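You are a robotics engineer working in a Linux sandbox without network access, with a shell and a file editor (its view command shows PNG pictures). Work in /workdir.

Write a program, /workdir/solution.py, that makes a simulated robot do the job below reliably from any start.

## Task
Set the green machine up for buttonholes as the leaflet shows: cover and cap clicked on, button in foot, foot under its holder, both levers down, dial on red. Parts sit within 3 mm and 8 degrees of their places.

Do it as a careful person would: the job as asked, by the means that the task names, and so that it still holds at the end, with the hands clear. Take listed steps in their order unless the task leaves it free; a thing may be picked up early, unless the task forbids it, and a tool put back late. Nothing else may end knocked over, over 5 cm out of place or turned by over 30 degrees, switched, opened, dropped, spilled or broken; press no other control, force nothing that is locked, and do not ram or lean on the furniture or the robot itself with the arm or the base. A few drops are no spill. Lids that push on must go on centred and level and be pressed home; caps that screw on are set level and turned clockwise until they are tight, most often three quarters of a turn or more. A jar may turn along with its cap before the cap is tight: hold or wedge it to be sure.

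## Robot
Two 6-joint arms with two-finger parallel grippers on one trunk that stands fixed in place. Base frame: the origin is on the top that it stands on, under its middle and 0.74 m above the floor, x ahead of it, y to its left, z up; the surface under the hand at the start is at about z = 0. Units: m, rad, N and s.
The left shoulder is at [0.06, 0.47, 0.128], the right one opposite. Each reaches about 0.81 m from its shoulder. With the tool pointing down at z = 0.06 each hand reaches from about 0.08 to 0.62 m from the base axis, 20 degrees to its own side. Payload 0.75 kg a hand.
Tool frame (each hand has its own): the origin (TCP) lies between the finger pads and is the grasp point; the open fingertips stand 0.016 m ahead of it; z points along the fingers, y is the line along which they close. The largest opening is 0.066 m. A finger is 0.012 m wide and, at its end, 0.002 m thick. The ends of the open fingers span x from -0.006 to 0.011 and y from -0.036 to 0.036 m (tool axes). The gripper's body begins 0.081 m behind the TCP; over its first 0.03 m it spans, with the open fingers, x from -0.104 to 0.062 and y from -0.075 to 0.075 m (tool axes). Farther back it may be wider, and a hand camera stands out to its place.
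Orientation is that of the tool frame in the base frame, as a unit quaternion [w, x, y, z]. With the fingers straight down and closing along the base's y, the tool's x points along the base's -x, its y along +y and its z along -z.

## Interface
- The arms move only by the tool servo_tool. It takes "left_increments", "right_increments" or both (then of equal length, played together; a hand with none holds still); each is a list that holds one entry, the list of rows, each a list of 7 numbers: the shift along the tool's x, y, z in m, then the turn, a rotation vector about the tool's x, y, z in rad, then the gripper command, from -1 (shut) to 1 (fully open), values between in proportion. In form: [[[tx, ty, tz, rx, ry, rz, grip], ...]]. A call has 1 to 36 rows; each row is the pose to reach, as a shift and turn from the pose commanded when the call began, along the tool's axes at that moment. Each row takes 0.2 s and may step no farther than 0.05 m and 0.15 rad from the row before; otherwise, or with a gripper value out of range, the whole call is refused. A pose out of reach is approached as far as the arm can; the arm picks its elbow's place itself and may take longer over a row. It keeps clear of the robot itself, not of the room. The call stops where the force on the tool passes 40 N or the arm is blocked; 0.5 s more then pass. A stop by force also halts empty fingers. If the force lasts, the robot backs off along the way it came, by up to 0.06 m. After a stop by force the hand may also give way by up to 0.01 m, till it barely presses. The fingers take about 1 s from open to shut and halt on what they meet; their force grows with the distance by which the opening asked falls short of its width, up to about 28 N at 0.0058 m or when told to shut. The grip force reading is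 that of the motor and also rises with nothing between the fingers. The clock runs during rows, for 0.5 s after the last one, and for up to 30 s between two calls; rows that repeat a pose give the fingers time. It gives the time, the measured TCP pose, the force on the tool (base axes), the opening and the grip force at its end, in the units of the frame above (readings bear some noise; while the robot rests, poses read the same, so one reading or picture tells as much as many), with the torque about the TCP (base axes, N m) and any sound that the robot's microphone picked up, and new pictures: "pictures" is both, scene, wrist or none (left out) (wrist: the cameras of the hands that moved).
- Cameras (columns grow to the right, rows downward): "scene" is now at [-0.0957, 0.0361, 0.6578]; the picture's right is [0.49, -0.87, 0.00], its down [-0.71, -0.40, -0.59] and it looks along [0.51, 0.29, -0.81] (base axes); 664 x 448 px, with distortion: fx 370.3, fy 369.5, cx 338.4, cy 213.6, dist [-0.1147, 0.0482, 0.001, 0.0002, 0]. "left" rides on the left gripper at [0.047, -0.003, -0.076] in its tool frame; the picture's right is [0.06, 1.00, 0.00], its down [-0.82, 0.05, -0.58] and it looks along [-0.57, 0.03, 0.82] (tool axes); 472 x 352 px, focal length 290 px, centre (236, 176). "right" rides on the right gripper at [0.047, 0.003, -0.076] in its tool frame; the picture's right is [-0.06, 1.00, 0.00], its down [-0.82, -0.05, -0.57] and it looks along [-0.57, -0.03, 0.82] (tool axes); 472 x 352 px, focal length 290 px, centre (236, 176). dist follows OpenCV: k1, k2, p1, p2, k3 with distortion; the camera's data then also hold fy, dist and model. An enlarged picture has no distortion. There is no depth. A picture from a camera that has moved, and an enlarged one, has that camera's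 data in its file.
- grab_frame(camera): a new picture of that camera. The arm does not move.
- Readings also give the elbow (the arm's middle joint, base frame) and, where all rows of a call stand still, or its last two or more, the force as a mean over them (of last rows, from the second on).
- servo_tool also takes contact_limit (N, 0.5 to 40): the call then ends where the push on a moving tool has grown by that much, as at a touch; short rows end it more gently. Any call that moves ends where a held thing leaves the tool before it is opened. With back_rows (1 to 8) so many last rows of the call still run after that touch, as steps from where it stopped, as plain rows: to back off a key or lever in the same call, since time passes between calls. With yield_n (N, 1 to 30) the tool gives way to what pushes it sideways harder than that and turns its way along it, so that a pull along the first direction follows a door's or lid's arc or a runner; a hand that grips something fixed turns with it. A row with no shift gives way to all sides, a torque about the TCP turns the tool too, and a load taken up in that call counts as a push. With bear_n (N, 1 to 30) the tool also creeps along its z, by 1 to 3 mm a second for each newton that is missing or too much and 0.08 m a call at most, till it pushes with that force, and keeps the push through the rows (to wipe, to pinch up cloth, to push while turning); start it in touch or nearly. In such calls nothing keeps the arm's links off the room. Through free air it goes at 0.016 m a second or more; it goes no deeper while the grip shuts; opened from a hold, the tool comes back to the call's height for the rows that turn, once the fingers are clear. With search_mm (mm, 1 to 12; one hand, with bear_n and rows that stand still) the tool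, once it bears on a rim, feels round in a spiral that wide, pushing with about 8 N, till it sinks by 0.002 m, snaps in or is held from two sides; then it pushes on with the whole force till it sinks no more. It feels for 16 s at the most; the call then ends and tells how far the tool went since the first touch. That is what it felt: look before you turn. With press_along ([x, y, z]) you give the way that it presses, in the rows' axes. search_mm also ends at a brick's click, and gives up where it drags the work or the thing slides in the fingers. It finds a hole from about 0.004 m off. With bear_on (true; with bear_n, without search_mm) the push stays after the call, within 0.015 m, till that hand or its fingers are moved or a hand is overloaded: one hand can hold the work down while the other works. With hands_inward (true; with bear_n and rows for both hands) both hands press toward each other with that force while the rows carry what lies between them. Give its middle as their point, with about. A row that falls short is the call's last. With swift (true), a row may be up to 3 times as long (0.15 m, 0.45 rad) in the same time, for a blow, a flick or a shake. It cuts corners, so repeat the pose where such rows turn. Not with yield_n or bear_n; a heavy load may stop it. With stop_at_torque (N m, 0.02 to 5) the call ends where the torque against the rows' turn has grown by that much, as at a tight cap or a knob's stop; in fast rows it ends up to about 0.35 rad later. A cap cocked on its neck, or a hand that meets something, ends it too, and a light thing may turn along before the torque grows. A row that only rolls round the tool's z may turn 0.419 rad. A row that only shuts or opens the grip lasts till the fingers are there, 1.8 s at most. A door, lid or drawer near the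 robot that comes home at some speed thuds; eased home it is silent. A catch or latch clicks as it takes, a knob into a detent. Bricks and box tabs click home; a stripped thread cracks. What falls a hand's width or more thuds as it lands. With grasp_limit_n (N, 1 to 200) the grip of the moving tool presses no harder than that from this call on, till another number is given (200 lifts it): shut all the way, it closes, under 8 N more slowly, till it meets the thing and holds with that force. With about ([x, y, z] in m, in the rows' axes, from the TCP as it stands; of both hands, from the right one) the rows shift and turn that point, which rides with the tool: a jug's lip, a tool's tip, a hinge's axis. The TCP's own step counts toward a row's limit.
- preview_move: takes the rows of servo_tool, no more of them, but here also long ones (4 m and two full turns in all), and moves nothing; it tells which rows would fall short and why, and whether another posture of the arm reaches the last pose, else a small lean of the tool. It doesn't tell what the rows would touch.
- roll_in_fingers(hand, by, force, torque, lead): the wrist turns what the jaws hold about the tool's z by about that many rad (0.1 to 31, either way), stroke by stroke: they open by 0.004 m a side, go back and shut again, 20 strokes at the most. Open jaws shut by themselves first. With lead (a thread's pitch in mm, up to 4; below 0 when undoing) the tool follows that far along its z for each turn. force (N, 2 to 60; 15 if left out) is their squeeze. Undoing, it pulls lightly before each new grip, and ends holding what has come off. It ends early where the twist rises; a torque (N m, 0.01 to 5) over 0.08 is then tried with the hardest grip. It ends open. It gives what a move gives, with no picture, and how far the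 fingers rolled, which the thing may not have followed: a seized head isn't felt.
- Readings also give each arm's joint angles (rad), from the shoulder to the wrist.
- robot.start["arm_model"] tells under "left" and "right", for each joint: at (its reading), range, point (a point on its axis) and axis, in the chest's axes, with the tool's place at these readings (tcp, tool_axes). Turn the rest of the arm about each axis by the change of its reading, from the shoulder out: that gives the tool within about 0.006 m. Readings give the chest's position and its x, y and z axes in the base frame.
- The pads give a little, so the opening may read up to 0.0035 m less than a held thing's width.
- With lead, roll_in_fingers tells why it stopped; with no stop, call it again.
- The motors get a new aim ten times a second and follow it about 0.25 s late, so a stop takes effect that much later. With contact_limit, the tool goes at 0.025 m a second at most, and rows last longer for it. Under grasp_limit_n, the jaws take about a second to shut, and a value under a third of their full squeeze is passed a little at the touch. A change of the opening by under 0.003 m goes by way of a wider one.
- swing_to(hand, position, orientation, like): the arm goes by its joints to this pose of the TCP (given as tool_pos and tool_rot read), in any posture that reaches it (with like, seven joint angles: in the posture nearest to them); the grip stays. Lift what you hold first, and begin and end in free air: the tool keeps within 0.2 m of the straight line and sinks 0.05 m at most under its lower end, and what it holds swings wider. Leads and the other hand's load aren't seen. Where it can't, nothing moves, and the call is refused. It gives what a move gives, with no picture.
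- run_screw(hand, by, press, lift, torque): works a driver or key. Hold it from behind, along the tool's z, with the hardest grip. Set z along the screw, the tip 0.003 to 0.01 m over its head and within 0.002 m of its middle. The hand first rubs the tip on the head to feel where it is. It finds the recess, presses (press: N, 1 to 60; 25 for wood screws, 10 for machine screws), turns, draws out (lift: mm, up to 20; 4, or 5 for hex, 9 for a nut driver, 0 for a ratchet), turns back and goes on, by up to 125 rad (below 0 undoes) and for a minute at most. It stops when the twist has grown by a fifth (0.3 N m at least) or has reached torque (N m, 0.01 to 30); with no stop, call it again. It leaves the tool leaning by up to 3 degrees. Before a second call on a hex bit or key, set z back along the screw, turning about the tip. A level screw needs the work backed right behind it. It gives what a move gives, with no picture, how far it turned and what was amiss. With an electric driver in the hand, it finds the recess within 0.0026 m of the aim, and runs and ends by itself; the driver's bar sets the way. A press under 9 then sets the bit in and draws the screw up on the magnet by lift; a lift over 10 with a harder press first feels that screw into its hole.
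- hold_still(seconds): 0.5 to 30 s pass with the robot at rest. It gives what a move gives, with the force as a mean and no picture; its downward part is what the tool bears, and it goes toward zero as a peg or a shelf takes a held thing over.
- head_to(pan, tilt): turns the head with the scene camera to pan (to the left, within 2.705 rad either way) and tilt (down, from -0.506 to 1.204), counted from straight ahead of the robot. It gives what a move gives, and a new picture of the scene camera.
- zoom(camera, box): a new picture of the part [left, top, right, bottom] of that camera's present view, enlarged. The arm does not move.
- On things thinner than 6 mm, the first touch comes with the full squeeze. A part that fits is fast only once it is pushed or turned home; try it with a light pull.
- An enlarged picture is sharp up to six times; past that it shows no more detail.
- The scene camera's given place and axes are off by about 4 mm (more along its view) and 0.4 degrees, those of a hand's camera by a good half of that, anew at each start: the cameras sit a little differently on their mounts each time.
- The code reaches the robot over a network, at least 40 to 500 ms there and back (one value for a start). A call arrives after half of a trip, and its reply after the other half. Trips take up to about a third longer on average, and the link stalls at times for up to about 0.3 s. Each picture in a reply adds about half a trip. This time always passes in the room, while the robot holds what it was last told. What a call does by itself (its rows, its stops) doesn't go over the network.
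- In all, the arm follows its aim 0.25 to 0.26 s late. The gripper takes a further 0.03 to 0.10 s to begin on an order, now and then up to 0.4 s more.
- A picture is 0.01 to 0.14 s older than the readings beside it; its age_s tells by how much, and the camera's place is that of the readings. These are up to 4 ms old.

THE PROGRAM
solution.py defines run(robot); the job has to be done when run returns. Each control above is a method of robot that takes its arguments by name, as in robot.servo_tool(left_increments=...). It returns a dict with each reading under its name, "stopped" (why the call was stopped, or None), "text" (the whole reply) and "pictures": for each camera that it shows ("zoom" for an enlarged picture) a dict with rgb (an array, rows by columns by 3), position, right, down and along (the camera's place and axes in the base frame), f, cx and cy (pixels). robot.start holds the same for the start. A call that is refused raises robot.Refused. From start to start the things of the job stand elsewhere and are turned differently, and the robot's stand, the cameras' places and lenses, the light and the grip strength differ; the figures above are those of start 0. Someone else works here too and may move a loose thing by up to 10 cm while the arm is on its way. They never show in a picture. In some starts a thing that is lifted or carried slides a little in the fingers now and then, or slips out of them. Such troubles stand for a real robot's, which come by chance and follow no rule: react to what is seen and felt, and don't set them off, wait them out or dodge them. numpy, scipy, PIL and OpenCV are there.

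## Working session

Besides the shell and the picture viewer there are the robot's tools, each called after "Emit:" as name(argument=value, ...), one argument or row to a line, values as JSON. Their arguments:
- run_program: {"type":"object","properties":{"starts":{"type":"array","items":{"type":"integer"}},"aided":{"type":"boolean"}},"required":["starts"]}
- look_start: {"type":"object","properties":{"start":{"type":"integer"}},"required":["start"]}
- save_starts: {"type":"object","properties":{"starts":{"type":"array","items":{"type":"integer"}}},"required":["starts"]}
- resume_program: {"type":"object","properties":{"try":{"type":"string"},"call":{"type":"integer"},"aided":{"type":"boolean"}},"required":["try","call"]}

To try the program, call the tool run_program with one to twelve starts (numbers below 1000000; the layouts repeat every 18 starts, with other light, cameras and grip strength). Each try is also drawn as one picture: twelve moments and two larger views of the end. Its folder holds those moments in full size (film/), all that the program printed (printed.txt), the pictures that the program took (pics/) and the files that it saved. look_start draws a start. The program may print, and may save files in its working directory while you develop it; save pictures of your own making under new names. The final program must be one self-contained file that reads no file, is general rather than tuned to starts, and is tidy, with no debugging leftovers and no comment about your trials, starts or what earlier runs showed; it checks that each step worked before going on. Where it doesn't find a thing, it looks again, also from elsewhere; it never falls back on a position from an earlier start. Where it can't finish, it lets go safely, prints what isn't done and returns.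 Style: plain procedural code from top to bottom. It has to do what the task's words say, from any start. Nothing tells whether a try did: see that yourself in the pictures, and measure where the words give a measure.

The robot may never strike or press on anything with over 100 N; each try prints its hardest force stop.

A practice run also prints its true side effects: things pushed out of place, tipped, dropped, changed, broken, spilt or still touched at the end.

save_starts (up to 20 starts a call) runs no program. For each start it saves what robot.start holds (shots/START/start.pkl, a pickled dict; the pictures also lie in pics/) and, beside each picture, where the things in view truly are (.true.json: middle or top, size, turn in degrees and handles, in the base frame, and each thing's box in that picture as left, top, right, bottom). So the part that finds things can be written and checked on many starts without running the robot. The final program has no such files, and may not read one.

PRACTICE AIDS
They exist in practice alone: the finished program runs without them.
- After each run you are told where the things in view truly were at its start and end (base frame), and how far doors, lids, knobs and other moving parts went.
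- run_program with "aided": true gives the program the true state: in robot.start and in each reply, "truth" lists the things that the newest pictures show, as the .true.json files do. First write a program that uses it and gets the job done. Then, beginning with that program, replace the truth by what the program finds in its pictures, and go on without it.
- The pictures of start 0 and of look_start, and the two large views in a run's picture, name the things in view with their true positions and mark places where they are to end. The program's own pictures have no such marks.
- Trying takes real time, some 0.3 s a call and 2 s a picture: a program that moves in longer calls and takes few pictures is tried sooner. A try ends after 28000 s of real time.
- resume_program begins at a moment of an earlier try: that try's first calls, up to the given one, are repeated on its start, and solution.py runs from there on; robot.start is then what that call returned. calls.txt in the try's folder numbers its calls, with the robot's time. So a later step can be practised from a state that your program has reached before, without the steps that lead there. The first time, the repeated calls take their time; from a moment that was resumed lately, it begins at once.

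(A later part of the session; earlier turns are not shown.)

```bash
cd /workdir
cat src/k_hands.py
```

```text
# ---------------------------------------------------------------- taking a part

def part_pose(hand):
    return tool_pose(hand) @ arms[hand]['hold']


def spot(hand, name):
    """Looks at a loose part from near by and puts its pose right, also if it has been moved a little way."""
    view, before = hand_view(hand), things[name]
    if name in LEVELS and 'rest' in things:
        sight(hand, view, 'rest', level_freedoms(things['rest'], 0.003, 0.03))
    for _ in range(2):
        own = level_freedoms(things[name], 0.003, 0.06 if SYMMETRY.get(name, 1) else 0)
        if sight(hand, view, name, own, 0.5, 72 if name in ('basket', 'cam', 'bobbin', 'button') else 0) >= 0.5:
            return
        if things[name] is before:
            find_parts(view, [name], lambda places: np.linalg.norm(places - before[:3, 3], axis=1) < 0.12)
    del things[name]
    raise Trouble('the %s is not where it was' % name)


def feel(hand, view):
    """Finds how the part lies in the fingers, in which it may have slid."""
    arm, tool = arms[hand], tool_pose(hand)
    shape, T = SHAPES[arm['load']], tool @ arm['gripped']
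    pivot = apply(tool, TIP - 0.003 * Z)
    spin = freedoms(T[:3, 3], 0, (0, 0, 0.03 if SYMMETRY.get(arm['load'], 1) else 0), T[:3, :3])
    free = np.hstack([freedoms(pivot, (0.001, 0.0005, 0.001), (0.01, 0.02, 0.005), tool[:3, :3]), spin])

    def apart(A, B):
        return np.linalg.norm(project(view, apply(A, shape['edges'][:, :3])) - project(view, apply(B, shape['edges'][:, :3])), axis=1).mean()

    found, met = fit(view, shape, T, free, 10)[:2]
    for most in (10, 40):
        if met < 0.58:
            turns = [(turned(T, tool[:3, 1] * a * DEG, pivot), np.zeros(free.shape[1])) for a in range(-most, most + 1, 5)]
            slid, better = fit(view, shape, T, free * 3, 30, turns, 6)[:2]
            better *= min(1, shown(view, shape, slid) / max(shown(view, shape, found), 0.01))
            if better > max(met + 0.05 + most / 400, 0.5) and apart(found, slid) > 2.5:
                found, met = slid, better
    if met > 0.4:
        arm['hold'] = inv(tool) @ found
    if met > 0.5 and apart(T, found) > 4:
        arm['gripped'] = arm['hold']
    aim_view(hand, view)
    return met


def follow_part(name, grasp, before):
    """A grip that was planned for a part at another pose."""
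    return things[name] @ inv(before) @ grasp if name in KEYED else shifted(grasp, (things[name] - before)[:3, 3])


def close_on(hand, name, pick, grasp, gap):
    """Goes down to a grip and shuts the fingers. Tells whether they hold the part; if not, they draw back."""
    arm = arms[hand]
    settle(hand, backed(grasp, 0.013), 0.0015)
    glide(hand, shifted(grasp, 0.004 * Z), 0.03)
    come_down(hand, grasp, 0.004, 0.001)
    relax(hand)
    hold = inv(tool_pose(hand)) @ things[name]
    set_gap(hand, 0)
    if abs(arm['gap'] - pick['width'] + 0.001) < 0.003:
        hold = shifted(hold, -Y * apply(hold, pick['point'])[1])
        arm.update(load=name, pick=pick, width=pick['width'], hold=hold, gripped=hold)
        rise(hand, 0.004)
        return True
    set_gap(hand, gap)
    rise(hand, 0.005)
    glide(hand, backed(grasp))
    return False


def take(name, then):
    """Takes a part and lifts it. Gives the hand, and whether it holds the part with one of the wanted grips."""
    for _ in range(6):
        pick = plan_pick(name, then) or make_room(name, then)
        hand, grasp, width, planned = pick['hand'], pick['grasp'], pick['width'], things[name]
        arms[hand]['grip'] = 2 * (width + SPARE_GAP) / WIDEST - 1
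        go(hand, backed(grasp))
        spot(hand, name)
        moved_to = follow_part(name, grasp, planned)
        if np.dot(gap_between(moved_to, grasp), (1, 0.05)) > 0.02 or pick_room(hand, name, moved_to, width) < -0.003:
            continue
        glide(hand, backed(moved_to, 0.022))
        spot(hand, name)
        grasp = follow_part(name, grasp, planned)
        if np.dot(gap_between(moved_to, grasp), (1, 0.05)) < 0.008 and close_on(hand, name, pick, grasp, width + SPARE_GAP):
            glide(hand, shifted(grasp, 0.03 * Z))
            feel(hand, hand_view(hand))
            return hand, pick['fits']
    raise Trouble('the %s could not be taken' % name)


def make_room(name, then):
    """Moves aside a neighbour that is in the way of every grip on a part. Gives the grip that this frees."""
    near = [other for other in loose_parts() if other in things and 0 < gap_between(things[other], things[name])[0] < 0.13]
    for other in sorted(near, key=lambda other: gap_between(things[other], things[name])[0]):
        place = things.pop(other)
        helps = plan_pick(name, then)
        things[other] = place
        if helps and plan_pick(other, []):
            put_down(take(other, [])[0], [])
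            if pick := plan_pick(name, then):
                return pick
    raise Trouble('no room to take the ' + name)


# ---------------------------------------------------------------- putting it down

def let_go(hand, wider):
    """Opens the fingers and draws them back."""
    arm = arms[hand]
    relax(hand)
    things[arm['load']] = part_pose(hand)
    set_gap(hand, arm['width'] + wider)
    arm['load'] = None
    rise(hand, 0.007)
    glide(hand, backed(tool_pose(hand), 0.038), 0.035)


def put_down(hand, then):
    """Stands the held part on the table, where it can be taken with one of those grips.
    One that has turned too far in the fingers for that is laid down as it hangs."""
    arm = arms[hand]
    name, hold = arm['load'], arm['hold']
    place = stand_for(name, hand, hold, arm['width'], then)
    if place is None:
        hold = inv(tip_pose(arm['pick']['point'] / MM, *arm['pick']['grip'][1:3]))
        place = stand_for(name, hand, hold, arm['width'], [])
    if place is None:
        raise Trouble('no room to put the %s down' % name)

    def over(height):
        T = place @ inv(hold)
        return shifted(T, Z * (height - room_for(moved_balls(T @ arm['hold'], part_balls(name)), []).min()))

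    go(hand, over(0.03))
    if hold is arm['hold'] and feel(hand, hand_view(hand)):
        hold = arm['hold']
    settle(hand, over(0.005), 0.003)
    dip(hand, apply(tool_pose(hand) - over(-0.002), TIP)[2], arm['hold'][:3, 3])
    let_go(hand, SPARE_GAP)
    things[name] = pose(things[name][:3, 3] * (1, 1, 0), Z * yaw_of(things[name]))
    spot(hand, name)


def fetch(name):
    """Takes a part so that it can be put on the machine. Gives the hand."""
    for other in loose_parts():
        if name == 'cover' and other in things and stands_on(other, name):
            put_down(take(other, [])[0], [])
    for _ in range(4):
        then = fitting_grips(name)
        hand, fits = take(name, then)
        if fits:
            return hand
        put_down(hand, then)
    raise Trouble('no fitting grip on the ' + name)


# ---------------------------------------------------------------- putting it on the machine

def seat_for(hand):
    """The held part's seat; a round part is turned as suits the hand."""
    arm = arms[hand]
    name, seat = arm['load'], seat_of(arm['load'])
    if name in KEYED:
        return seat
    lean = lean_of(inv(arm['hold'])) / DEG
    ways = sorted((way for way in placings(name) if way[0] == hand), key=lambda way: max(abs(way[2] - lean), 1.5))
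    if not ways:
        raise Trouble('no room to put the %s on the machine' % name)
    return seat @ pose(turn=Z * (ways[0][1] * DEG - heading_of(inv(arm['hold']))))


def look_round(hand):
    view = hand_view(hand)
    feel(hand, view)
    sight(hand, view, 'machine')
    if arms[hand]['load'] == 'button':
        sight(hand, view, 'foot', level_freedoms(things['foot'], 0.0008, 0.015))


def tool_at(hand, seat, by):
    """The tool's pose that holds the part so far off its seat."""
    return shifted(seat, by) @ inv(arms[hand]['hold'])


def off_seat(hand, seat):
    return (part_pose(hand) - seat)[:3, 3]


def stir(hand, seat, radius, push):
    """Leads the part round in a widening spiral while it bears down."""
    start = shifted(tool_pose(hand), -Z * push)
    start[:2, 3] += (seat - part_pose(hand))[:2, 3]
    shares = np.r_[np.linspace(0.15, 1, 24), np.linspace(0.9, 0, 8)]
    path = [solve(hand, shifted(start, radius * share * np.array([np.cos(k * 0.8), np.sin(k * 0.8), 0])), 0) for k, share in enumerate(shares)]
    follow(hand, [q for q in path if q is not None], learn=False)


def insert(hand, seat, entry, release):
    """Leads the held part into its hole or onto its pin, and down to where it is let go."""
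    name = arms[hand]['load']
    goal, deep = max(release, entry - 0.005), entry - min(0.003, entry / 2)
    glide(hand, tool_at(hand, seat, Z * max(entry + 0.009, 0.022 if name == 'basket' else 0)))
    for _ in range(4):
        glide(hand, tool_at(hand, seat, Z * (entry + 0.003)), 0.025)
        look_round(hand)
        point = arms[hand]['hold'][:3, 3]
        drift = dip_step(hand, point, off_seat(hand, seat)[2] - entry)[1]
        settle(hand, tool_at(hand, seat, Z * (entry + 0.003) - drift), 0.0005, point, 0.002)
        dip(hand, off_seat(hand, seat)[2] - goal + 0.002, point)
        if off_seat(hand, seat)[2] > deep:
            stir(hand, seat, 0.003, 0.005)
        if off_seat(hand, seat)[2] < deep:
            break
        rise(hand, 0.005)
        glide(hand, tool_at(hand, seat, Z * (entry + 0.008)), 0.025)
    else:
        raise Trouble('the %s did not go on' % name)
    if goal > release:
        for level in np.arange(release + 0.005, goal - 0.008, 0.02)[::-1]:
            glide(hand, tool_at(hand, seat, Z * level), 0.03, False)
        glide(hand, tool_at(hand, seat, Z * (release - 0.003)), 0.03, False)


def lay(hand, seat, release, within):
    """Brings the held part just over its place, as exactly as the camera can tell."""
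    name = arms[hand]['load']
    glide(hand, tool_at(hand, seat, Z * (release + 0.003)), 0.025)
    for k in range(9):
        look_round(hand)
        seat[:3, 3] = seat_of(name)[:3, 3]
        point = arms[hand]['hold'][:3, 3]
        if k == 0:
            come_down(hand, tool_at(hand, seat, Z * release), 0.0025, 0.0005, point)
        elif np.hypot(*off_seat(hand, seat)[:2]) < within * max(1, k / 4):
            return
        else:
            settle(hand, tool_at(hand, seat, Z * release), 0.0004, point, 0.002)
    raise Trouble('the %s did not come over its place' % name)


def locate(hand, name):
    """Looks where a part that was let go on the machine truly lies, and where it should; None if it does not show."""
    view, shape, seat = hand_view(hand), SHAPES[name], things[name]
    sight(hand, view, 'machine')
    if name == 'button':
        swivel = freedoms(apply(things['foot'], -34 * MM * X), (0.001, 0.001, 0), (0, 0, 0.07))
        sight(hand, view, 'foot', swivel, starts=80)
        seat[:3, 3] = seat_of(name)[:3, 3]
    found, met = fit(view, shape, seat, freedoms(seat[:3, 3], (0.0015, 0.0015, 0.001), (0.02, 0.02, 0.04)), 16)[:2]
    if met < 0.62:
        free = freedoms(seat[:3, 3], (0.005, 0.005, 0.003), (0.15, 0.15, 0.1))
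        askew, better = fit(view, shape, seat, free, 45, spread(view, shape, seat, free, 120), 8)[:2]
        if better > max(met + 0.15, 0.58):
            found, met = askew, better
    return found if met > 0.47 else None


def seated(hand, name):
    """Whether a part sits as it should. If not, the place where it lies is noted."""
    seat = things[name]
    found = locate(hand, name)
    if found is None:
        go(hand, backed(tool_pose(hand), 0.03))
        found = locate(hand, name)
    if found is None:
        del things[name]
        raise Trouble('the %s is not on its place' % name)
    off = inv(seat) @ found
    far, tilt = np.hypot(off[0, 3], off[1, 3]), np.arccos(min(off[2, 2], 1))
    most_far, most_turn = {'button': (1.3, 180), 'foot': (2, 2.5)}.get(name, (2.8, 7 if name in KEYED else 180))
    if far < most_far * MM and off[2, 3] < 0.004 and tilt < 6 * DEG and abs(yaw_of(off)) <= most_turn * DEG:
        return True
    things[name] = found
    return False


def back_out(hand, seat, entry, away):
    """Takes the held part off the machine the way it came."""
    name = arms[hand]['load']
    glide(hand, shifted(tool_pose(hand), Z * max(entry + 0.003 - off_seat(hand, seat)[2], 0)), 0.03, False)
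    glide(hand, tool_at(hand, seat, away) if name == 'foot' else shifted(tool_pose(hand), 0.015 * Z))


def put_on(hand):
    """Puts the held part on its place on the machine and looks whether it sits; if not, it is taken up again."""
    arm = arms[hand]
    name, pick = arm['load'], arm['pick']
    entry, release, away = (np.array(value) * MM for value in SEATS[name][1:])
    away, on_top = things['machine'][:3, :3] @ away, seat_of(name)[2, 3] > 0.2
    wider = SPARE_GAP if on_top else 0.005
    for _ in range(4):
        seat = seat_for(hand)
        toward = unit(tool_at(hand, seat, 0)[:3, 2] * (1, 1, 0))
        go(hand, tool_at(hand, seat, away - toward * on_top * (0.055 if name == 'cam' else 0.04)))
        look_round(hand)
        if leeway(hand, [tool_at(hand, seat, by) for by in (Z * release, away)], arm['width'], [name] + BENEATH.get(name, [])) < -0.011:
            raise Trouble('the %s lies askew in the fingers' % name)
        try:
            if name == 'foot':
                settle(hand, tool_at(hand, seat, away * (1, 1, 0) + 0.004 * Z), 0.002)
            if name in ('foot', 'button'):
                lay(hand, seat, release, 0.001 if name == 'foot' else 0.0006)
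            else:
                insert(hand, seat, entry, release)
        except Trouble:
            if arm['load']:
                back_out(hand, seat, entry, away)
            raise
        grasp = tool_at(hand, seat, 0)
        let_go(hand, wider)
        things[name] = seat
        if seated(hand, name):
            return
        print('the %s does not sit right and is put on anew' % name)
        grasp = shifted(grasp, apply(things[name] - seat, pick['point']))
        if close_on(hand, name, pick, grasp, pick['width'] + wider):
            back_out(hand, seat, entry, away)
            feel(hand, hand_view(hand))
        else:
            things[name] = seat
            if seated(hand, name):
                return
            break
    raise Trouble('the %s does not sit right' % name)


def clicked(since):
    """Whether a catch was heard to take since then, and not to come loose again."""
    heard = [sound for sound in sounds[since:] if sound in ('snap', 'click', 'pop')]
    return bool(heard) and heard[-1] != 'pop'


def press_home(hand, name, since):
    """Presses on the middle of a part with the fingertips till its catch takes."""
    top = apply(things[name], Z * CATCHES[name] * MM)
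    T = tip_pose(top / MM, heading_of(tool_pose(hand)) / DEG, lean_of(tool_pose(hand)) / DEG)
    for _ in range(3):
        if clicked(since):
            return
        set_gap(hand, 0.006)
        glide(hand, shifted(T, 0.014 * Z))
        settle(hand, shifted(T, 0.007 * Z), 0.001)
        for depth in (0.006, 0.013, 0.02, 0.028):
            if not clicked(since):
                glide(hand, shifted(T, -Z * depth), 0.025, False)
        glide(hand, shifted(T, 0.008 * Z), 0.025, False)
        glide(hand, backed(T, 0.04))
    if not clicked(since):
        raise Trouble('the %s did not click' % name)


def straighten_foot(hand):
    """The foot swivels under its holder at a touch. If it has, the fingertips bear on the button and lead it back."""
    for _ in range(6):
        top = apply(seat_of('button'), 5 * MM * Z)
        aside = things['machine'][:3, 1] * apply(inv(things['machine']), top)[1]
        if np.linalg.norm(aside) < 0.0018:
            return
        T = tip_pose(top / MM, heading_of(tool_pose(hand)) / DEG, lean_of(tool_pose(hand)) / DEG)
        set_gap(hand, 0.006)
        glide(hand, shifted(T, 0.012 * Z))
        settle(hand, shifted(T, 0.006 * Z), 0.001)
        dip(hand, apply(tool_pose(hand) - T, TIP)[2] + 0.004)
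        start = shifted(tool_pose(hand), -0.003 * Z)
        follow(hand, line_to(hand, shifted(start, -aside - 0.001 * unit(aside)), 0.002, start) or [arms[hand]['q']], learn=False)
        relax(hand)
        rise(hand, 0.007)
        set_gap(hand, 0.03)
        glide(hand, backed(tool_pose(hand), 0.038))
        locate(hand, 'button')
    print('the foot stands a little askew')


def add_landmark(name):
    """A part on top of the machine helps from now on to see where the machine is."""
    edges = moved(SHAPES[name]['edges'][:56 if name == 'cam' else None], inv(things['machine']) @ things[name])
    SHAPES['machine'] = {**SHAPES['machine'], 'edges': np.vstack([SHAPES['machine']['edges'], edges])}


def install(name):
    if name not in things:
        raise Trouble('the %s was not found' % name)
    hand, since = fetch(name), len(sounds)
    put_on(hand)
    if name in CATCHES:
        press_home(hand, name, since)
    if name == 'button':
        straighten_foot(hand)
    if name in ('cam', 'spindle', 'felt', 'reel'):
        add_landmark(name)
```

```bash
cd /workdir; cat src/l_controls.py src/m_run.py src/j_plan.py
```

```text
# ---------------------------------------------------------------- the levers and the dial

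def read_control(hand, name):
    """Looks how far a control has gone, as a share of its way; None if it does not show."""
    view = hand_view(hand)
    sight(hand, view, 'machine')
    view['screens'] = [(shape, T) for shape, T in view['screens'] if shape is not SHAPES[name]]
    best = (0.0, None)
    for share in np.linspace(0, 1, 21):
        T = things['machine'] @ control_pose(name, share)
        way = things['machine'] @ control_pose(name, share + 0.025) @ inv(T)
        free = np.column_stack([np.r_[way[:3, 3], turn_of(way)], freedoms(T[:3, 3], 0.0007 if name == 'trip' else 0.0015, 0)])
        _, met, x, _ = refine([view], SHAPES[name], T, free, None, (4, 3, 2))
        best = max(best, (met, share + 0.025 * x[0]), key=lambda find: find[0])
    if best[0] < 0.5:
        return None
    things[name] = things['machine'] @ control_pose(name, best[1])
    return best[1]


def best_hold(name, holds, gap, shares):
    """Of these hands and tool poses on a control, that with most room all along the control's way."""
    def room(hand, hold):
        poses = [things['machine'] @ control_pose(name, share) @ hold for share in shares]
        poses = [backed(poses[0], 0.04)] + poses + [backed(poses[-1], 0.04)]
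        return min(leeway(hand, poses, gap, [name]), 0.001)

    hand, hold = max(holds, key=lambda way: room(*way))
    if room(hand, hold) < -0.004:
        raise Trouble('no room to work the ' + name)
    return hand, hold


def sweep(hand, name, hold, first, last, count):
    """Leads the tool along with a control."""
    path = [solve(hand, things['machine'] @ control_pose(name, share) @ hold, 0) for share in np.linspace(first, last, count)]
    follow(hand, [q for q in path if q is not None], learn=False)


def work(name, holds, gap, first_over, more_over):
    """Brings a control to its end: the fingers go to it, lead it along, draw back, and the camera checks it."""
    share = 0.0
    for attempt in range(4):
        hand, hold = best_hold(name, holds, gap, np.linspace(share, 1, 5))
        arms[hand]['grip'] = 2 * gap / WIDEST - 1
        go(hand, backed(things[name] @ hold, 0.04))
        share = read_control(hand, name) or share
        settle(hand, backed(things[name] @ hold, 0.018), 0.001)
        glide(hand, things[name] @ hold, 0.025, learn=False)
        if name == 'dial':
            set_gap(hand, 0)
        since = len(sounds)
        sweep(hand, name, hold, share, 1 + first_over + min(attempt, 2) * more_over, 24)
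        if name == 'dial':
            set_gap(hand, gap)
        end = things['machine'] @ control_pose(name, 1) @ hold
        glide(hand, end, 0.025, learn=False)
        glide(hand, backed(end, 0.04))
        things[name] = things['machine'] @ control_pose(name, 1)
        seen = read_control(hand, name)
        if name == 'lifter' and 'click' in sounds[since:] and (seen is None or seen > 0.8):
            return
        if seen is not None and seen > (0.9 if name == 'trip' else 0.96):
            return
        share = seen or 0.0
    raise Trouble('the %s did not reach its end' % name)


def facing(roll, heading=0, pitch=0):
    """Tool axes that point at the machine's front, the camera on top and then rolled clockwise by roll (degrees)."""
    return (pose(turn=Z * heading * DEG) @ pose(turn=Y * pitch * DEG) @ pose(turn=X * roll * DEG))[:3, :3] @ tool_axes(np.pi, -np.pi / 2)


def lower_lifter():
    gap = 0.024
    holds = [(hand, pose(np.array([2, -40, 10.2]) * MM, facing(90 * side - 8, heading, 3)) @ pose(-TIP - Y * side * -gap / 2))
             for side in (-1, 1) for hand, heading in (('right', 0), ('right', -5), ('right', 4), ('left', -12))]
    work('lifter', holds, gap, 0.18, 0.05)


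def lower_trip():
    holds = [('left', tip_pose((78, 36, 139.5), heading, lean)) for lean in (-45, -38, -55) for heading in (100, 110, 90, 125)]
    holds += [('left', tip_pose((78, 36, 139.5), heading, lean)) for lean in (30, 20) for heading in (-80, -65, -90)]
    work('trip', holds, 0.0, 0.25, 0.12)


def turn_dial():
    holds = [('right', pose((0.01, 0, 0), facing(roll)) @ pose(-TIP * Z)) for roll in (0, 180)]
    work('dial', holds, 0.024, 0.02, 0.03)


# ---------------------------------------------------------------- the job

STEPS = ['basket', 'bobbin', 'cover', 'cam', 'spindle', 'felt', 'reel', 'cap', 'foot', 'lifter', 'button', 'trip', 'dial']
CONTROLS = {'lifter': lower_lifter, 'trip': lower_trip, 'dial': turn_dial}


def empty_hands():
    for hand, arm in arms.items():
        if arm['load']:
            put_down(hand, [])


def do_step(name):
    """After a trouble the hands are emptied and the step is begun again; after a second one they also take their bearings anew."""
    for attempt in range(5):
        try:
            empty_hands()
            if attempt == 2:
                for hand in ('right', 'left'):
                    get_bearings(hand)
            if name in CONTROLS:
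                return CONTROLS[name]()
            survey()
            return install(name)
        except Trouble as trouble:
            print('%s: %s' % (name, trouble))
    raise Trouble('the step with the %s kept failing' % name)


def withdraw():
    """Leaves nothing in the fingers and both hands clear."""
    for hand, arm in arms.items():
        try:
            if arm['load']:
                put_down(hand, [])
        except (Trouble, robot.Refused) as trouble:
            print(trouble)
        try:
            if not arm['load']:
                park(hand)
        except (Trouble, robot.Refused) as trouble:
            print(trouble)


def run(given):
    start_up(given)
    try:
        find_parts(find_fixtures(), PARTS)
        for hand in ('right', 'left'):
            get_bearings(hand)
        things['stands'] = pose(np.r_[(arms['left']['off'] + arms['right']['off'])[6:] / 2, 0])
        for name in STEPS:
            do_step(name)
            done.append(name)
    except (Trouble, robot.Refused) as trouble:
        print('Stopped: %s. Not done: %s.' % (trouble, ', '.join(name for name in STEPS if name not in done)))
    withdraw()


# ---------------------------------------------------------------- choosing grips and places

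# Where the fingertips take a part, and how wide it is there (mm).
GRIPS = {'basket': ((0, 0, 8), 35), 'bobbin': ((0, 0, 8.5), 20), 'cover': ((-16.2, 0, 5.5), 26.2), 'cam': ((0, 0, 8.5), 35.4),
         'spindle': ((0, 0, 14), 26), 'felt': ((0, 0, -0.5), 28), 'reel': ((0, 0, 36), 29.4), 'cap': ((0, 0, 6), 16.2),
         'foot': ((-57, 0, 3.5), 21), 'button': ((0, 0, 0.8), 20)}
SIDES, ENDS, ALL_ROUND = (0, 180), (90, 270), range(0, 360, 20)
OTHER_GRIPS = {'foot': [(SIDES, (-18, 0, 0.8), 21), (SIDES, (26, 0, 0.8), 21), (ENDS, (-57.2, 0, 3.5), 16.3), (ENDS, (62.7, 0, 3.7), 5.5)],
               'cover': [(ENDS, (-16.2, 0, 5), 5.7)], 'spindle': [(ALL_ROUND, (0, 0, 72), 5.4)]}
KEYED = ('basket', 'cover', 'cam', 'foot')
FLAT_SIDED = ('cover', 'foot')

# A part's place on the machine (the button's on the foot), the heights above it at which it enters and is let go, and from where it comes (mm).
SEATS = {'basket': ((0, 0, FLOOR), 4.4, 0, (-15, 0, 42)), 'bobbin': ((0, 0, FLOOR + 1.5), 12.5, 5.5, (-15, 0, 42)),
         'cover': ((0, 0, BED - 2.6), 2.7, 0, (-25, 0, 22)), 'cam': ((45.2, -96.1, TOP + 0.3), 10, 0, (0, 0, 30)),
         'spindle': ((47, -190, TOP - 12.5), 12.5, 0, (0, 0, 35)), 'felt': ((47, -190, TOP + 8.1), 69.4, 0, (0, 0, 90)),
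         'reel': ((47, -190, TOP + 12.1), 65.4, 0, (0, 0, 85)), 'cap': ((47, -190, TOP + 66.1), 11.4, 0, (0, 0, 32)),
         'foot': ((73, 0, BED), 0.5, 0.8, (0, 65, 5)), 'button': ((49.5, 0, 2.9), 3.9, 9, (0, 15, 28))}

# The hands, headings and leans with which a part can be put on the machine, the best first.
AT_WELL = [('left', 180, -35), ('left', 180, -30), ('left', 180, -40)]
ON_TOP = [('right', heading, lean) for lean in (-25, -32) for heading in (-135, -150, -120, -165, -105, 180, -90)]
PLACINGS = {'basket': AT_WELL, 'bobbin': AT_WELL, 'cover': AT_WELL, 'foot': [('left', 180, -42), ('left', 180, -47)],
            'cam': [('left', heading, lean) for lean in (-35, -42) for heading in (120, 135, 105, 150, 90, 165, 75)] + ON_TOP,
            'spindle': ON_TOP, 'felt': ON_TOP, 'reel': ON_TOP, 'cap': ON_TOP,
            'button': [('left', heading, lean) for lean in (-35, -32, -29, -26) for heading in (60, 65, 70, 75, 80)]}
BENEATH = {'bobbin': ['basket'], 'felt': ['spindle'], 'button': ['foot']}
CATCHES = {'cover': 2.5, 'cap': 15}
HOVER, SPARE_GAP = 0.05, 0.013


def seat_of(name):
    return things['foot' if name == 'button' else 'machine'] @ pose(np.array(SEATS[name][0]) * MM)


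def tip_pose(point, heading, lean):
    """The tool's pose with the lowest part of the fingertips at a point (mm, degrees)."""
    tip = TIP + X * 2.5 * MM * np.clip(lean / 25, -1, 1)
    return pose(np.array(point) * MM, tool_axes(heading * DEG, lean * DEG)) @ pose(-tip)


def heading_of(T):
    return np.arctan2(-T[0, 1], T[1, 1])


def lean_of(T):
    return np.arctan2(-T[2, 0], -T[2, 2])


def backed(T, by=HOVER):
    return T @ pose(-Z * by)


def leeway(hand, poses, gaps, but=()):
    """How much more room than it needs the empty hand has at these poses; the need grows from the fingertips backward."""
    qs = [solve(hand, T, 0.1) for T in poses]
    if any(q is None or q[2] < 0.5 for q in qs) or np.abs(np.diff(qs + qs[:1], axis=0)[:-1]).max(initial=0) > 0.9:
        return -1.0
    balls, around_it = np.vstack([BODY, *map(finger_balls, np.atleast_1d(gaps))]), obstacles(but)
    need = np.r_[np.clip(0.14 * (0.01 - balls[:, 2]), 0, 0.01), 0.01]
    return min((room_at(hand, q, balls, around_it, -0.007) - need).min() for q in qs)


def pick_room(hand, name, grasp, width, but=()):
    return leeway(hand, [grasp, backed(grasp, 0.02), backed(grasp), shifted(grasp, 0.03 * Z)], (width, width + SPARE_GAP), (name, *but))


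def placings(name):
    """Those of a part's placings for which there is room now."""
    (point, width), (_, entry, release, away), found = GRIPS[name], SEATS[name], []
    for hand, heading, lean in PLACINGS[name]:
        T = seat_of(name) @ tip_pose(point, heading, lean)
        poses = [shifted(T, things['machine'][:3, :3] @ by * MM) for by in (Z * release, Z * max(entry, release), np.array(away))]
        found.append((min(leeway(hand, poses, (width + 4) * MM, [name] + BENEATH.get(name, [])), 0), (hand, heading, lean)))
    least = max(max(room for room, _ in found) - (0.0012 if name == 'button' else 0.004), -0.008)
    return [way for room, way in found if room >= least]


def best_pick(name, place, grips, but=()):
    """Of these grips (hand, heading on the part, lean, point, width), the best at a place; with its worth."""
    best = (-1.0, None)
    for rank, (hand, heading, lean, point, width) in enumerate(grips):
        grasp = place @ tip_pose(point, heading, lean)
        room = pick_room(hand, name, grasp, width * MM, but)
        if room > -0.001:
            q = solve(hand, grasp)
            worth = 1 + min(room, 0.004) * 150 - 0.3 * rank / len(grips) - 0.1 * abs(q[3]) - 0.04 * np.abs(q - arms[hand]['q']).sum()
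            pick = {'hand': hand, 'grasp': grasp, 'point': np.array(point) * MM, 'width': width * MM, 'grip': grips[rank]}
            best = max(best, (worth, pick), key=lambda find: find[0])
    return best


def fitting_grips(name):
    """The grips on a part with which it can be put on the machine."""
    ways = placings(name)
    if not ways:
        raise Trouble('no room to put the %s on the machine' % name)
    if name not in KEYED:
        ways = [(hand, heading, lean) for hand, lean in dict.fromkeys(way[::2] for way in ways) for heading in range(0, 360, 15)]
    return [way + GRIPS[name] for way in ways]


def free_places(name, near):
    """Poses at which a part could stand on the table, clear of the rest, the nearest to a point first."""
    places, around_it = np.mgrid[0.1:0.42:0.03, -0.15:0.46:0.03, 0:1].reshape(3, -1).T, obstacles([name])
    places = places[room_for(np.column_stack([places + 0.005 * Z, np.zeros(len(places))]), around_it, -1) > 0.045]
    for place in places[np.argsort(np.linalg.norm(places - near, axis=1))]:
        for turn in (0, -45, 45, -90, 90) if name in KEYED else (0,):
            T = pose(place, Z * turn * DEG)
            if room_for(moved_balls(T, part_balls(name)), around_it, -1).min() > 0.02:
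                yield T


def stand_for(name, hand, hold, width, then):
    """Where a part that is held so can be put down and, if grips are given, be taken again with one of them."""
    near = (0.25, 0.36, 0) if not then else (0.19, -0.03, 0) if 'right' in (hand, then[0][0]) else (0.22, 0.2, 0)
    for _, T in zip(range(120), free_places(name, near)):
        turns = [T] if name in KEYED else [T @ pose(turn=Z * a * DEG) for a in range(0, 360, 30)]
        room, T = max(((min(pick_room(hand, name, turn @ inv(hold), width), 0.002), turn) for turn in turns), key=lambda find: find[0])
        if room > 0 and (not then or best_pick(name, T, then)[0] > 0.9):
            return T
    return None


def plan_pick(name, then):
    """A grip for a part: one of the wanted ones if it can be had, else one from which they can be reached."""
    pick = best_pick(name, things[name], then)[1]
    if pick:
        return {**pick, 'fits': True}
    for headings, point, width in [(SIDES if name in FLAT_SIDED else ALL_ROUND, *GRIPS[name])] + OTHER_GRIPS.get(name, []):
        for hand in OTHER:
            grips = [(hand, heading, lean, point, width) for lean in (-12, 0, -25, 15, -38, 30) for heading in headings]
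            while pick := best_pick(name, things[name], grips)[1]:
                if stand_for(name, hand, inv(pick['grasp']) @ things[name], pick['width'], then) is not None:
                    return {**pick, 'fits': False}
                grips = [grip for grip in grips if grip[2] != pick['grip'][2]]
    return None
```

```bash
cd /workdir; for s in 3 11 17 1 6; do echo "=== $s"; awk '/== foot/,/== lifter/' runs/028_start$s/detail.txt | tail -32 | cut -c1-220; done
```

```text
=== 3
== foot call 593
  #91 sight foot 0.83 tool [ 0.8  1.2 -2.2] 0.3 at [207.3  98.    0. ] -161 truth [206.9  95.5] z0 yaw-161 tilt0
  #92 sight foot 0.82 tool [-0.1 -0.   0.1] 0.0 at [207.5  97.9   0. ] -161 truth [206.9  95.5] z0 yaw-161 tilt0
  #93 feel 0.80 gap 20.1 d [-0.1  0.1  0.3] [ 0.1 -0.2 -0.2] at [204.6  96.1  31. ] yaw-161 tilt0.7 truth [203.9  93.5] z31 yaw-161 tilt1
  took foot ('left', False) lean -12
  #94 feel 0.80 gap 20.1 d [ 0.2  0.1 -0.2] [ 0.  -0.  -0.1] at [219.1 208.7  30. ] yaw0 tilt0.2 truth [218.9 210.5] z29 yaw1 tilt0
  over [220.5 209.7   5.7] tilt 0.1
  down [220.3 209.6  -0.2] tilt 0.9
  release [220.3 209.6  -0.2] tilt 0.9
  #95 sight foot 0.88 tool [-0.1  0.2 -0.6] 0.1 at [219.9 209.9   0. ] 0 truth [219.9 211.5] z0 yaw0 tilt0
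  #96 sight foot 0.72 tool [ 0.3 -0.5  0.4] 0.2 at [219.7 210.2   0. ] 0 truth [219.9 211.5] z0 yaw0 tilt0
  #97 sight foot 0.72 tool [ 0. -0. -0.] 0.1 at [219.5 210.2   0. ] 0 truth [219.9 211.5] z0 yaw0 tilt0
  #98 feel 0.78 gap 20.1 d [0.4 0.3 0.2] [-0.3  0.1  0.2] at [218.8 213.   29. ] yaw1 tilt0.1 truth [218.9 214.5] z29 yaw1 tilt0
  took foot ('left', True) lean -42
  #99 feel 0.75 gap 20.1 d [-0.   0.  -0.1] [ 0.  0. -0.] at [369.6  98.2  78.5] yaw-1 tilt0.6 truth [369.9 100.5] z77 yaw0 tilt1
  #99 sight machine 0.87 tool [-1.   0.1  1.2] 0.3 
  #100 feel 0.50 gap 20.1 d [ 0.2 -0.2  0.2] [ 0.4 -0.1 -0.3] at [369.8  36.8  74.3] yaw0 tilt0.5 truth [370.9  38.5] z72 yaw0 tilt1
  #100 sight machine 0.63 tool [-0.4  0.1 -0.1] 0.1 
  over [ 0.3 -0.1  4.4] tilt 0.2
  down [0.6 0.7 1.4] tilt 0.3
  #101 feel 0.62 gap 20.1 d [-2.2 -0.  -0.7] [-0.1 -0.3  0.1] at [369.3  34.9  72.8] yaw-0 tilt0.0 truth [372.9  36.5] z72 yaw-1 tilt0
  #101 sight machine 0.62 tool [ 0.2 -0.2  0.2] 0.1 
  #102 feel 0.61 gap 20.1 d [-0.1  0.  -0. ] [-0. -0.  0.] at [371.2  34.2  73.3] yaw-0 tilt0.3 truth [374.9  35.5] z72 yaw-1 tilt0
  #102 sight machine 0.56 tool [ 0.1  0.1 -0.2] 0.0 
  release [0.6 0.1 0.7] tilt 0.2
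  #103 sight machine 0.68 tool [-0.2 -0.  -0. ] 0.1 
  #103 seat foot mets [0.68, 0.7] [ 1.  -0.2  0.2] [ 0.   0.  -0.8] seat [370.7  34.2  72.4] truth [374.9  35.5] z72 yaw-1 tilt0
== lifter call 664
=== 11
== foot call 533
  #83 sight foot 0.72 tool [-0.2  0.5 -0.5] 0.2 at [224.6 160.2   0. ] -166 truth [224.6 156.8] z0 yaw-166 tilt0
  #84 sight foot 0.71 tool [-0.1 -0.  -0.1] 0.0 at [224.9 160.2   0. ] -166 truth [224.6 156.8] z0 yaw-166 tilt0
  #85 feel 0.66 gap 20.0 d [ 0.  -0.  -0.2] [ 0.   0.  -0.1] at [223.  161.9  28.2] yaw-167 tilt0.6 truth [222.6 157.8] z28 yaw-167 tilt1
  took foot ('left', False) lean -12
  #86 feel 0.60 gap 19.8 d [-0.3 -0.1 -0.1] [0.  0.  0.1] at [219.9 209.7  32.3] yaw0 tilt0.4 truth [219.6 209.8] z31 yaw0 tilt1
  over [220.1 210.2   7.1] tilt 0.2
  down [219.8 212.    0.1] tilt 0.8
  release [219.8 212.    0.1] tilt 0.8
  #87 sight foot 0.69 tool [ 0.3 -0.3  0.3] 0.2 at [219.6 211.9   0. ] 0 truth [219.6 212.8] z0 yaw0 tilt0
  #88 sight foot 0.76 tool [ 0.5 -0.2  0.3] 0.1 at [218.9 212.1   0. ] 0 truth [219.6 212.8] z0 yaw0 tilt0
  #89 sight foot 0.74 tool [-0.2 -0.1  0.1] 0.0 at [219.5 212.2   0. ] 0 truth [219.6 212.8] z0 yaw0 tilt0
  #90 feel 0.83 gap 19.8 d [ 0.  -0.2 -0.2] [ 0.2  0.1 -0.2] at [218.5 209.   31.2] yaw0 tilt1.0 truth [218.6 208.8] z30 yaw0 tilt1
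  took foot ('left', True) lean -42
  #91 feel 0.78 gap 19.8 d [ 0.2 -0.  -0.5] [ 0.   0.2 -0. ] at [370.9  95.1  75.9] yaw-0 tilt0.2 truth [370.6  95.8] z75 yaw0 tilt0
  #91 sight machine 0.88 tool [-1.9 -0.8  1. ] 0.3 
  #92 feel 0.68 gap 19.8 d [-1.3 -0.1  3.9] [ 0.2 -1.  -0.2] at [371.6  33.5  72.6] yaw0 tilt1.1 truth [372.6  34.8] z74 yaw0 tilt1
  #92 sight machine 0.63 tool [ 0.6  0.  -0.1] 0.1 
  over [ 0.1 -0.2  5. ] tilt 0.2
  down [ 0.1 -0.1  3.2] tilt 0.3
  #93 feel 0.79 gap 19.8 d [-0.1  0.1  0.2] [-0.1 -0.1  0. ] at [370.4  30.8  73.5] yaw-0 tilt0.5 truth [370.6  32.8] z75 yaw0 tilt1
  #93 sight machine 0.59 tool [-0.  -0.1  0. ] 0.1 
  release [-0.   0.1  1.1] tilt 0.6
  #94 sight machine 0.58 tool [-0.3  0.1  0.3] 0.0 
  #94 seat foot mets [0.58, 0.67] [ 1.5  1.2 -0.1] [-0.1  0.4 -0.3] seat [370.4  30.6  72.4] truth [372.6  34.8] z72 yaw0 tilt0
== lifter call 599
=== 17
== foot call 502
  #81 sight foot 0.94 tool [ 0.4 -1.3 -0.1] 0.3 at [344.5 170.7   0. ] 167 truth [345.6 166.6] z0 yaw167 tilt0
  #82 sight foot 0.94 tool [ 0.1 -0.1  0.1] 0.1 at [344.5 170.9   0. ] 167 truth [345.6 166.6] z0 yaw167 tilt0
  #83 feel 0.82 gap 20.2 d [ 1.6 -0.3  0.6] [ 0.5  0.3 -0.6] at [344.4 170.3  29.5] yaw167 tilt0.7 truth [345.6 166.6] z29 yaw167 tilt0
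  took foot ('left', False) lean -38
  #84 feel 0.86 gap 20.2 d [ 0.1 -0.1  0.4] [ 0.  -0.3 -0.1] at [192.7 209.7  30.8] yaw1 tilt0.7 truth [192.6 212.6] z29 yaw1 tilt1
  over [190.8 209.5   6.7] tilt 0.5
  down [188.5 210.7   1.2] tilt 1.1
  release [188.5 210.7   1.2] tilt 1.1
  #85 sight foot 0.94 tool [ 0.2  0.5 -0.8] 0.1 at [188.8 210.6   0. ] -1 truth [188.6 212.6] z0 yaw-1 tilt0
  #86 sight foot 0.81 tool [ 0.5 -1.3  0.7] 0.3 at [188.3 211.5   0. ] -1 truth [188.6 212.6] z0 yaw-1 tilt0
  #87 sight foot 0.81 tool [ 0.2 -0.1  0.2] 0.1 at [188.  211.7   0. ] -1 truth [188.6 212.6] z0 yaw-1 tilt0
  #88 feel 0.83 gap 19.9 d [ 0.9  0.7 -0.6] [-0.5  0.7  0.3] at [189.  211.7  30. ] yaw-1 tilt0.7 truth [189.6 212.6] z29 yaw-1 tilt0
  took foot ('left', True) lean -42
  #89 feel 0.77 gap 19.9 d [-0.2  0.1  0.6] [-0.1 -0.5  0.1] at [381.3  97.3  76.8] yaw-0 tilt0.9 truth [382.6  99.6] z74 yaw0 tilt1
  #89 sight machine 0.91 tool [-0.5  0.7 -0.2] 0.5 
  #90 feel 0.66 gap 19.9 d [ 0.2 -0.4 -0.6] [ 0.5  0.5 -0.3] at [377.5  34.2  75.7] yaw0 tilt0.4 truth [379.6  34.6] z73 yaw-1 tilt1
  #90 sight machine 0.68 tool [-0.5 -0.4  0.5] 0.1 
  #91 feel 0.67 gap 19.9 d [-0.8 -0.2  0.8] [ 0.1 -0.6 -0. ] at [382.1  33.4  72.1] yaw0 tilt0.7 truth [384.6  34.6] z72 yaw0 tilt0
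  #91 sight machine 0.63 tool [-0.2  0.1 -0.3] 0.0 
  #92 feel 0.73 gap 19.9 d [-0.3  0.1  0.3] [-0.  -0.2  0. ] at [380.7  33.3  73.2] yaw-0 tilt0.6 truth [382.6  34.6] z73 yaw-1 tilt1
  #92 sight machine 0.62 tool [ 0.   0.  -0.1] 0.1 
  release [ 0.3 -0.2  0.7] tilt 0.6
  #93 sight machine 0.70 tool [ 0.1  0.2 -0. ] 0.1 
  #93 seat foot mets [0.7, 0.72] [ 1.1 -0.2 -0.1] [ 0.   0.  -0.6] seat [380.4  33.5  72.4] truth [382.6  34.6] z72 yaw-1 tilt0
== lifter call 574
=== 1
== foot call 525
  #84 sight foot 0.73 tool [ 0.8 -0.5 -0.1] 0.1 at [148.5  76.6   0. ] -99 truth [148.4  74.3] z0 yaw-99 tilt0
  #85 sight foot 0.71 tool [ 0.2 -0.2  0.2] 0.1 at [148.2  77.    0. ] -99 truth [148.4  74.3] z0 yaw-99 tilt0
  #86 feel 0.78 gap 19.8 d [-0.7 -0.2  0.7] [ 0.2 -0.8 -0.1] at [147.4  77.3  30.2] yaw-99 tilt0.8 truth [146.4  75.3] z30 yaw-100 tilt1
  took foot ('left', True) lean -42
  #87 feel 0.82 gap 19.8 d [ 0.3 -0.  -1.1] [-0.   0.9  0. ] at [369.2 103.9  76.5] yaw0 tilt1.0 truth [370.4 109.3] z75 yaw1 tilt1
  #87 sight machine 0.89 tool [-0.8  3.   0.1] 0.5 
  #88 feel 0.64 gap 19.8 d [-0.2  0.1  0.2] [-0.3 -0.1  0.3] at [371.5  38.8  76.5] yaw-0 tilt0.7 truth [373.4  40.3] z74 yaw0 tilt1
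  #88 sight machine 0.59 tool [ 0.3  0.1 -0.2] 0.1 
  over [0.3 0.3 2.8] tilt 0.3
  down [0.4 0.7 2.6] tilt 0.2
  #89 feel 0.68 gap 19.8 d [ 0.  -0.1  0.1] [ 0. -0.  0.] at [370.6  35.9  73.6] yaw0 tilt0.4 truth [372.4  38.3] z72 yaw1 tilt1
  #89 sight machine 0.64 tool [-0.1  0.1 -0. ] 0.1 
  release [0.3 0.7 1.3] tilt 0.4
  #90 sight machine 0.70 tool [-0.5 -0.2 -0.1] 0.0 
  #90 seat foot mets [0.7, 0.69] [ 0.8  0.8 -0.3] [-0.   0.1  0.8] seat [370.2  35.3  72.4] truth [372.4  38.3] z72 yaw1 tilt0
== lifter call 567
=== 6
== foot call 464
  #70 sight foot 0.83 tool [ 0.4 -0.1  0.2] 0.1 at [258.8 178.9   0. ] 1 truth [259.5 180.4] z0 yaw1 tilt0
  #71 sight foot 0.75 tool [ 0.1  0.  -0. ] 0.0 at [258.6 178.9   0. ] 1 truth [259.5 180.4] z0 yaw1 tilt0
  #72 feel 0.82 gap 20.0 d [ 0.3 -0.3 -0.8] [ 0.3  0.5 -0.2] at [257.6 181.3  27.5] yaw1 tilt0.8 truth [258.5 182.4] z26 yaw1 tilt0
  took foot ('left', True) lean -42
  #73 feel 0.82 gap 20.0 d [ 0.1  0.  -0.2] [-0.   0.1  0. ] at [374.3  88.7  78.1] yaw0 tilt0.6 truth [376.5  90.4] z77 yaw0 tilt1
  #73 sight machine 0.88 tool [-0.2  0.2  0.8] 0.2 
  #74 feel 0.76 gap 19.9 d [-1.4 -0.   3.8] [ 0.1 -1.3 -0.2] at [376.9  25.8  73.2] yaw-0 tilt1.2 truth [377.5  27.4] z75 yaw0 tilt1
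  #74 sight machine 0.52 tool [ 0.7 -0.1  0.3] 0.2 
  over [-0.3 -0.3  5.6] tilt 0.2
  down [-2.  -1.   3.5] tilt 0.1
  #75 feel 0.71 gap 19.9 d [ 0.9  0.1 -3.2] [-0.3  0.9  0.2] at [372.6  25.5  76.5] yaw-0 tilt0.9 truth [374.5  27.4] z75 yaw0 tilt1
  #75 sight machine 0.60 tool [-0.4  0.2 -0.2] 0.1 
  #76 feel 0.80 gap 19.9 d [-0.9 -0.   3.2] [ 0.1 -0.9 -0.2] at [378.1  27.5  71.4] yaw0 tilt0.6 truth [378.5  29.4] z73 yaw0 tilt0
  #76 sight machine 0.57 tool [ 0.2 -0.2  0.2] 0.0 
  #77 feel 0.66 gap 19.9 d [ 0.6  0.  -1.8] [-0.   0.1  0.1] at [375.6  25.7  75.7] yaw-1 tilt0.4 truth [376.5  27.4] z75 yaw0 tilt1
  #77 sight machine 0.54 tool [-0.   0.1 -0. ] 0.0 
  #78 feel 0.71 gap 19.9 d [-0.8  0.  -0.3] [ 0.   0.1 -0. ] at [375.8  27.4  72.1] yaw0 tilt0.1 truth [377.5  29.4] z72 yaw0 tilt0
  #78 sight machine 0.67 tool [-0.3 -0.1 -0.1] 0.0 
  release [-0.8 -0.3 -0.5] tilt 0.1
  #79 sight machine 0.67 tool [-0.   0.1  0.3] 0.1 
  #79 seat foot mets [0.67, 0.68] [ 0.2 -0.1 -0.4] [0.  0.  0.3] seat [376.3  27.5  72.4] truth [377.5  28.4] z72 yaw0 tilt0
== lifter call 523
```

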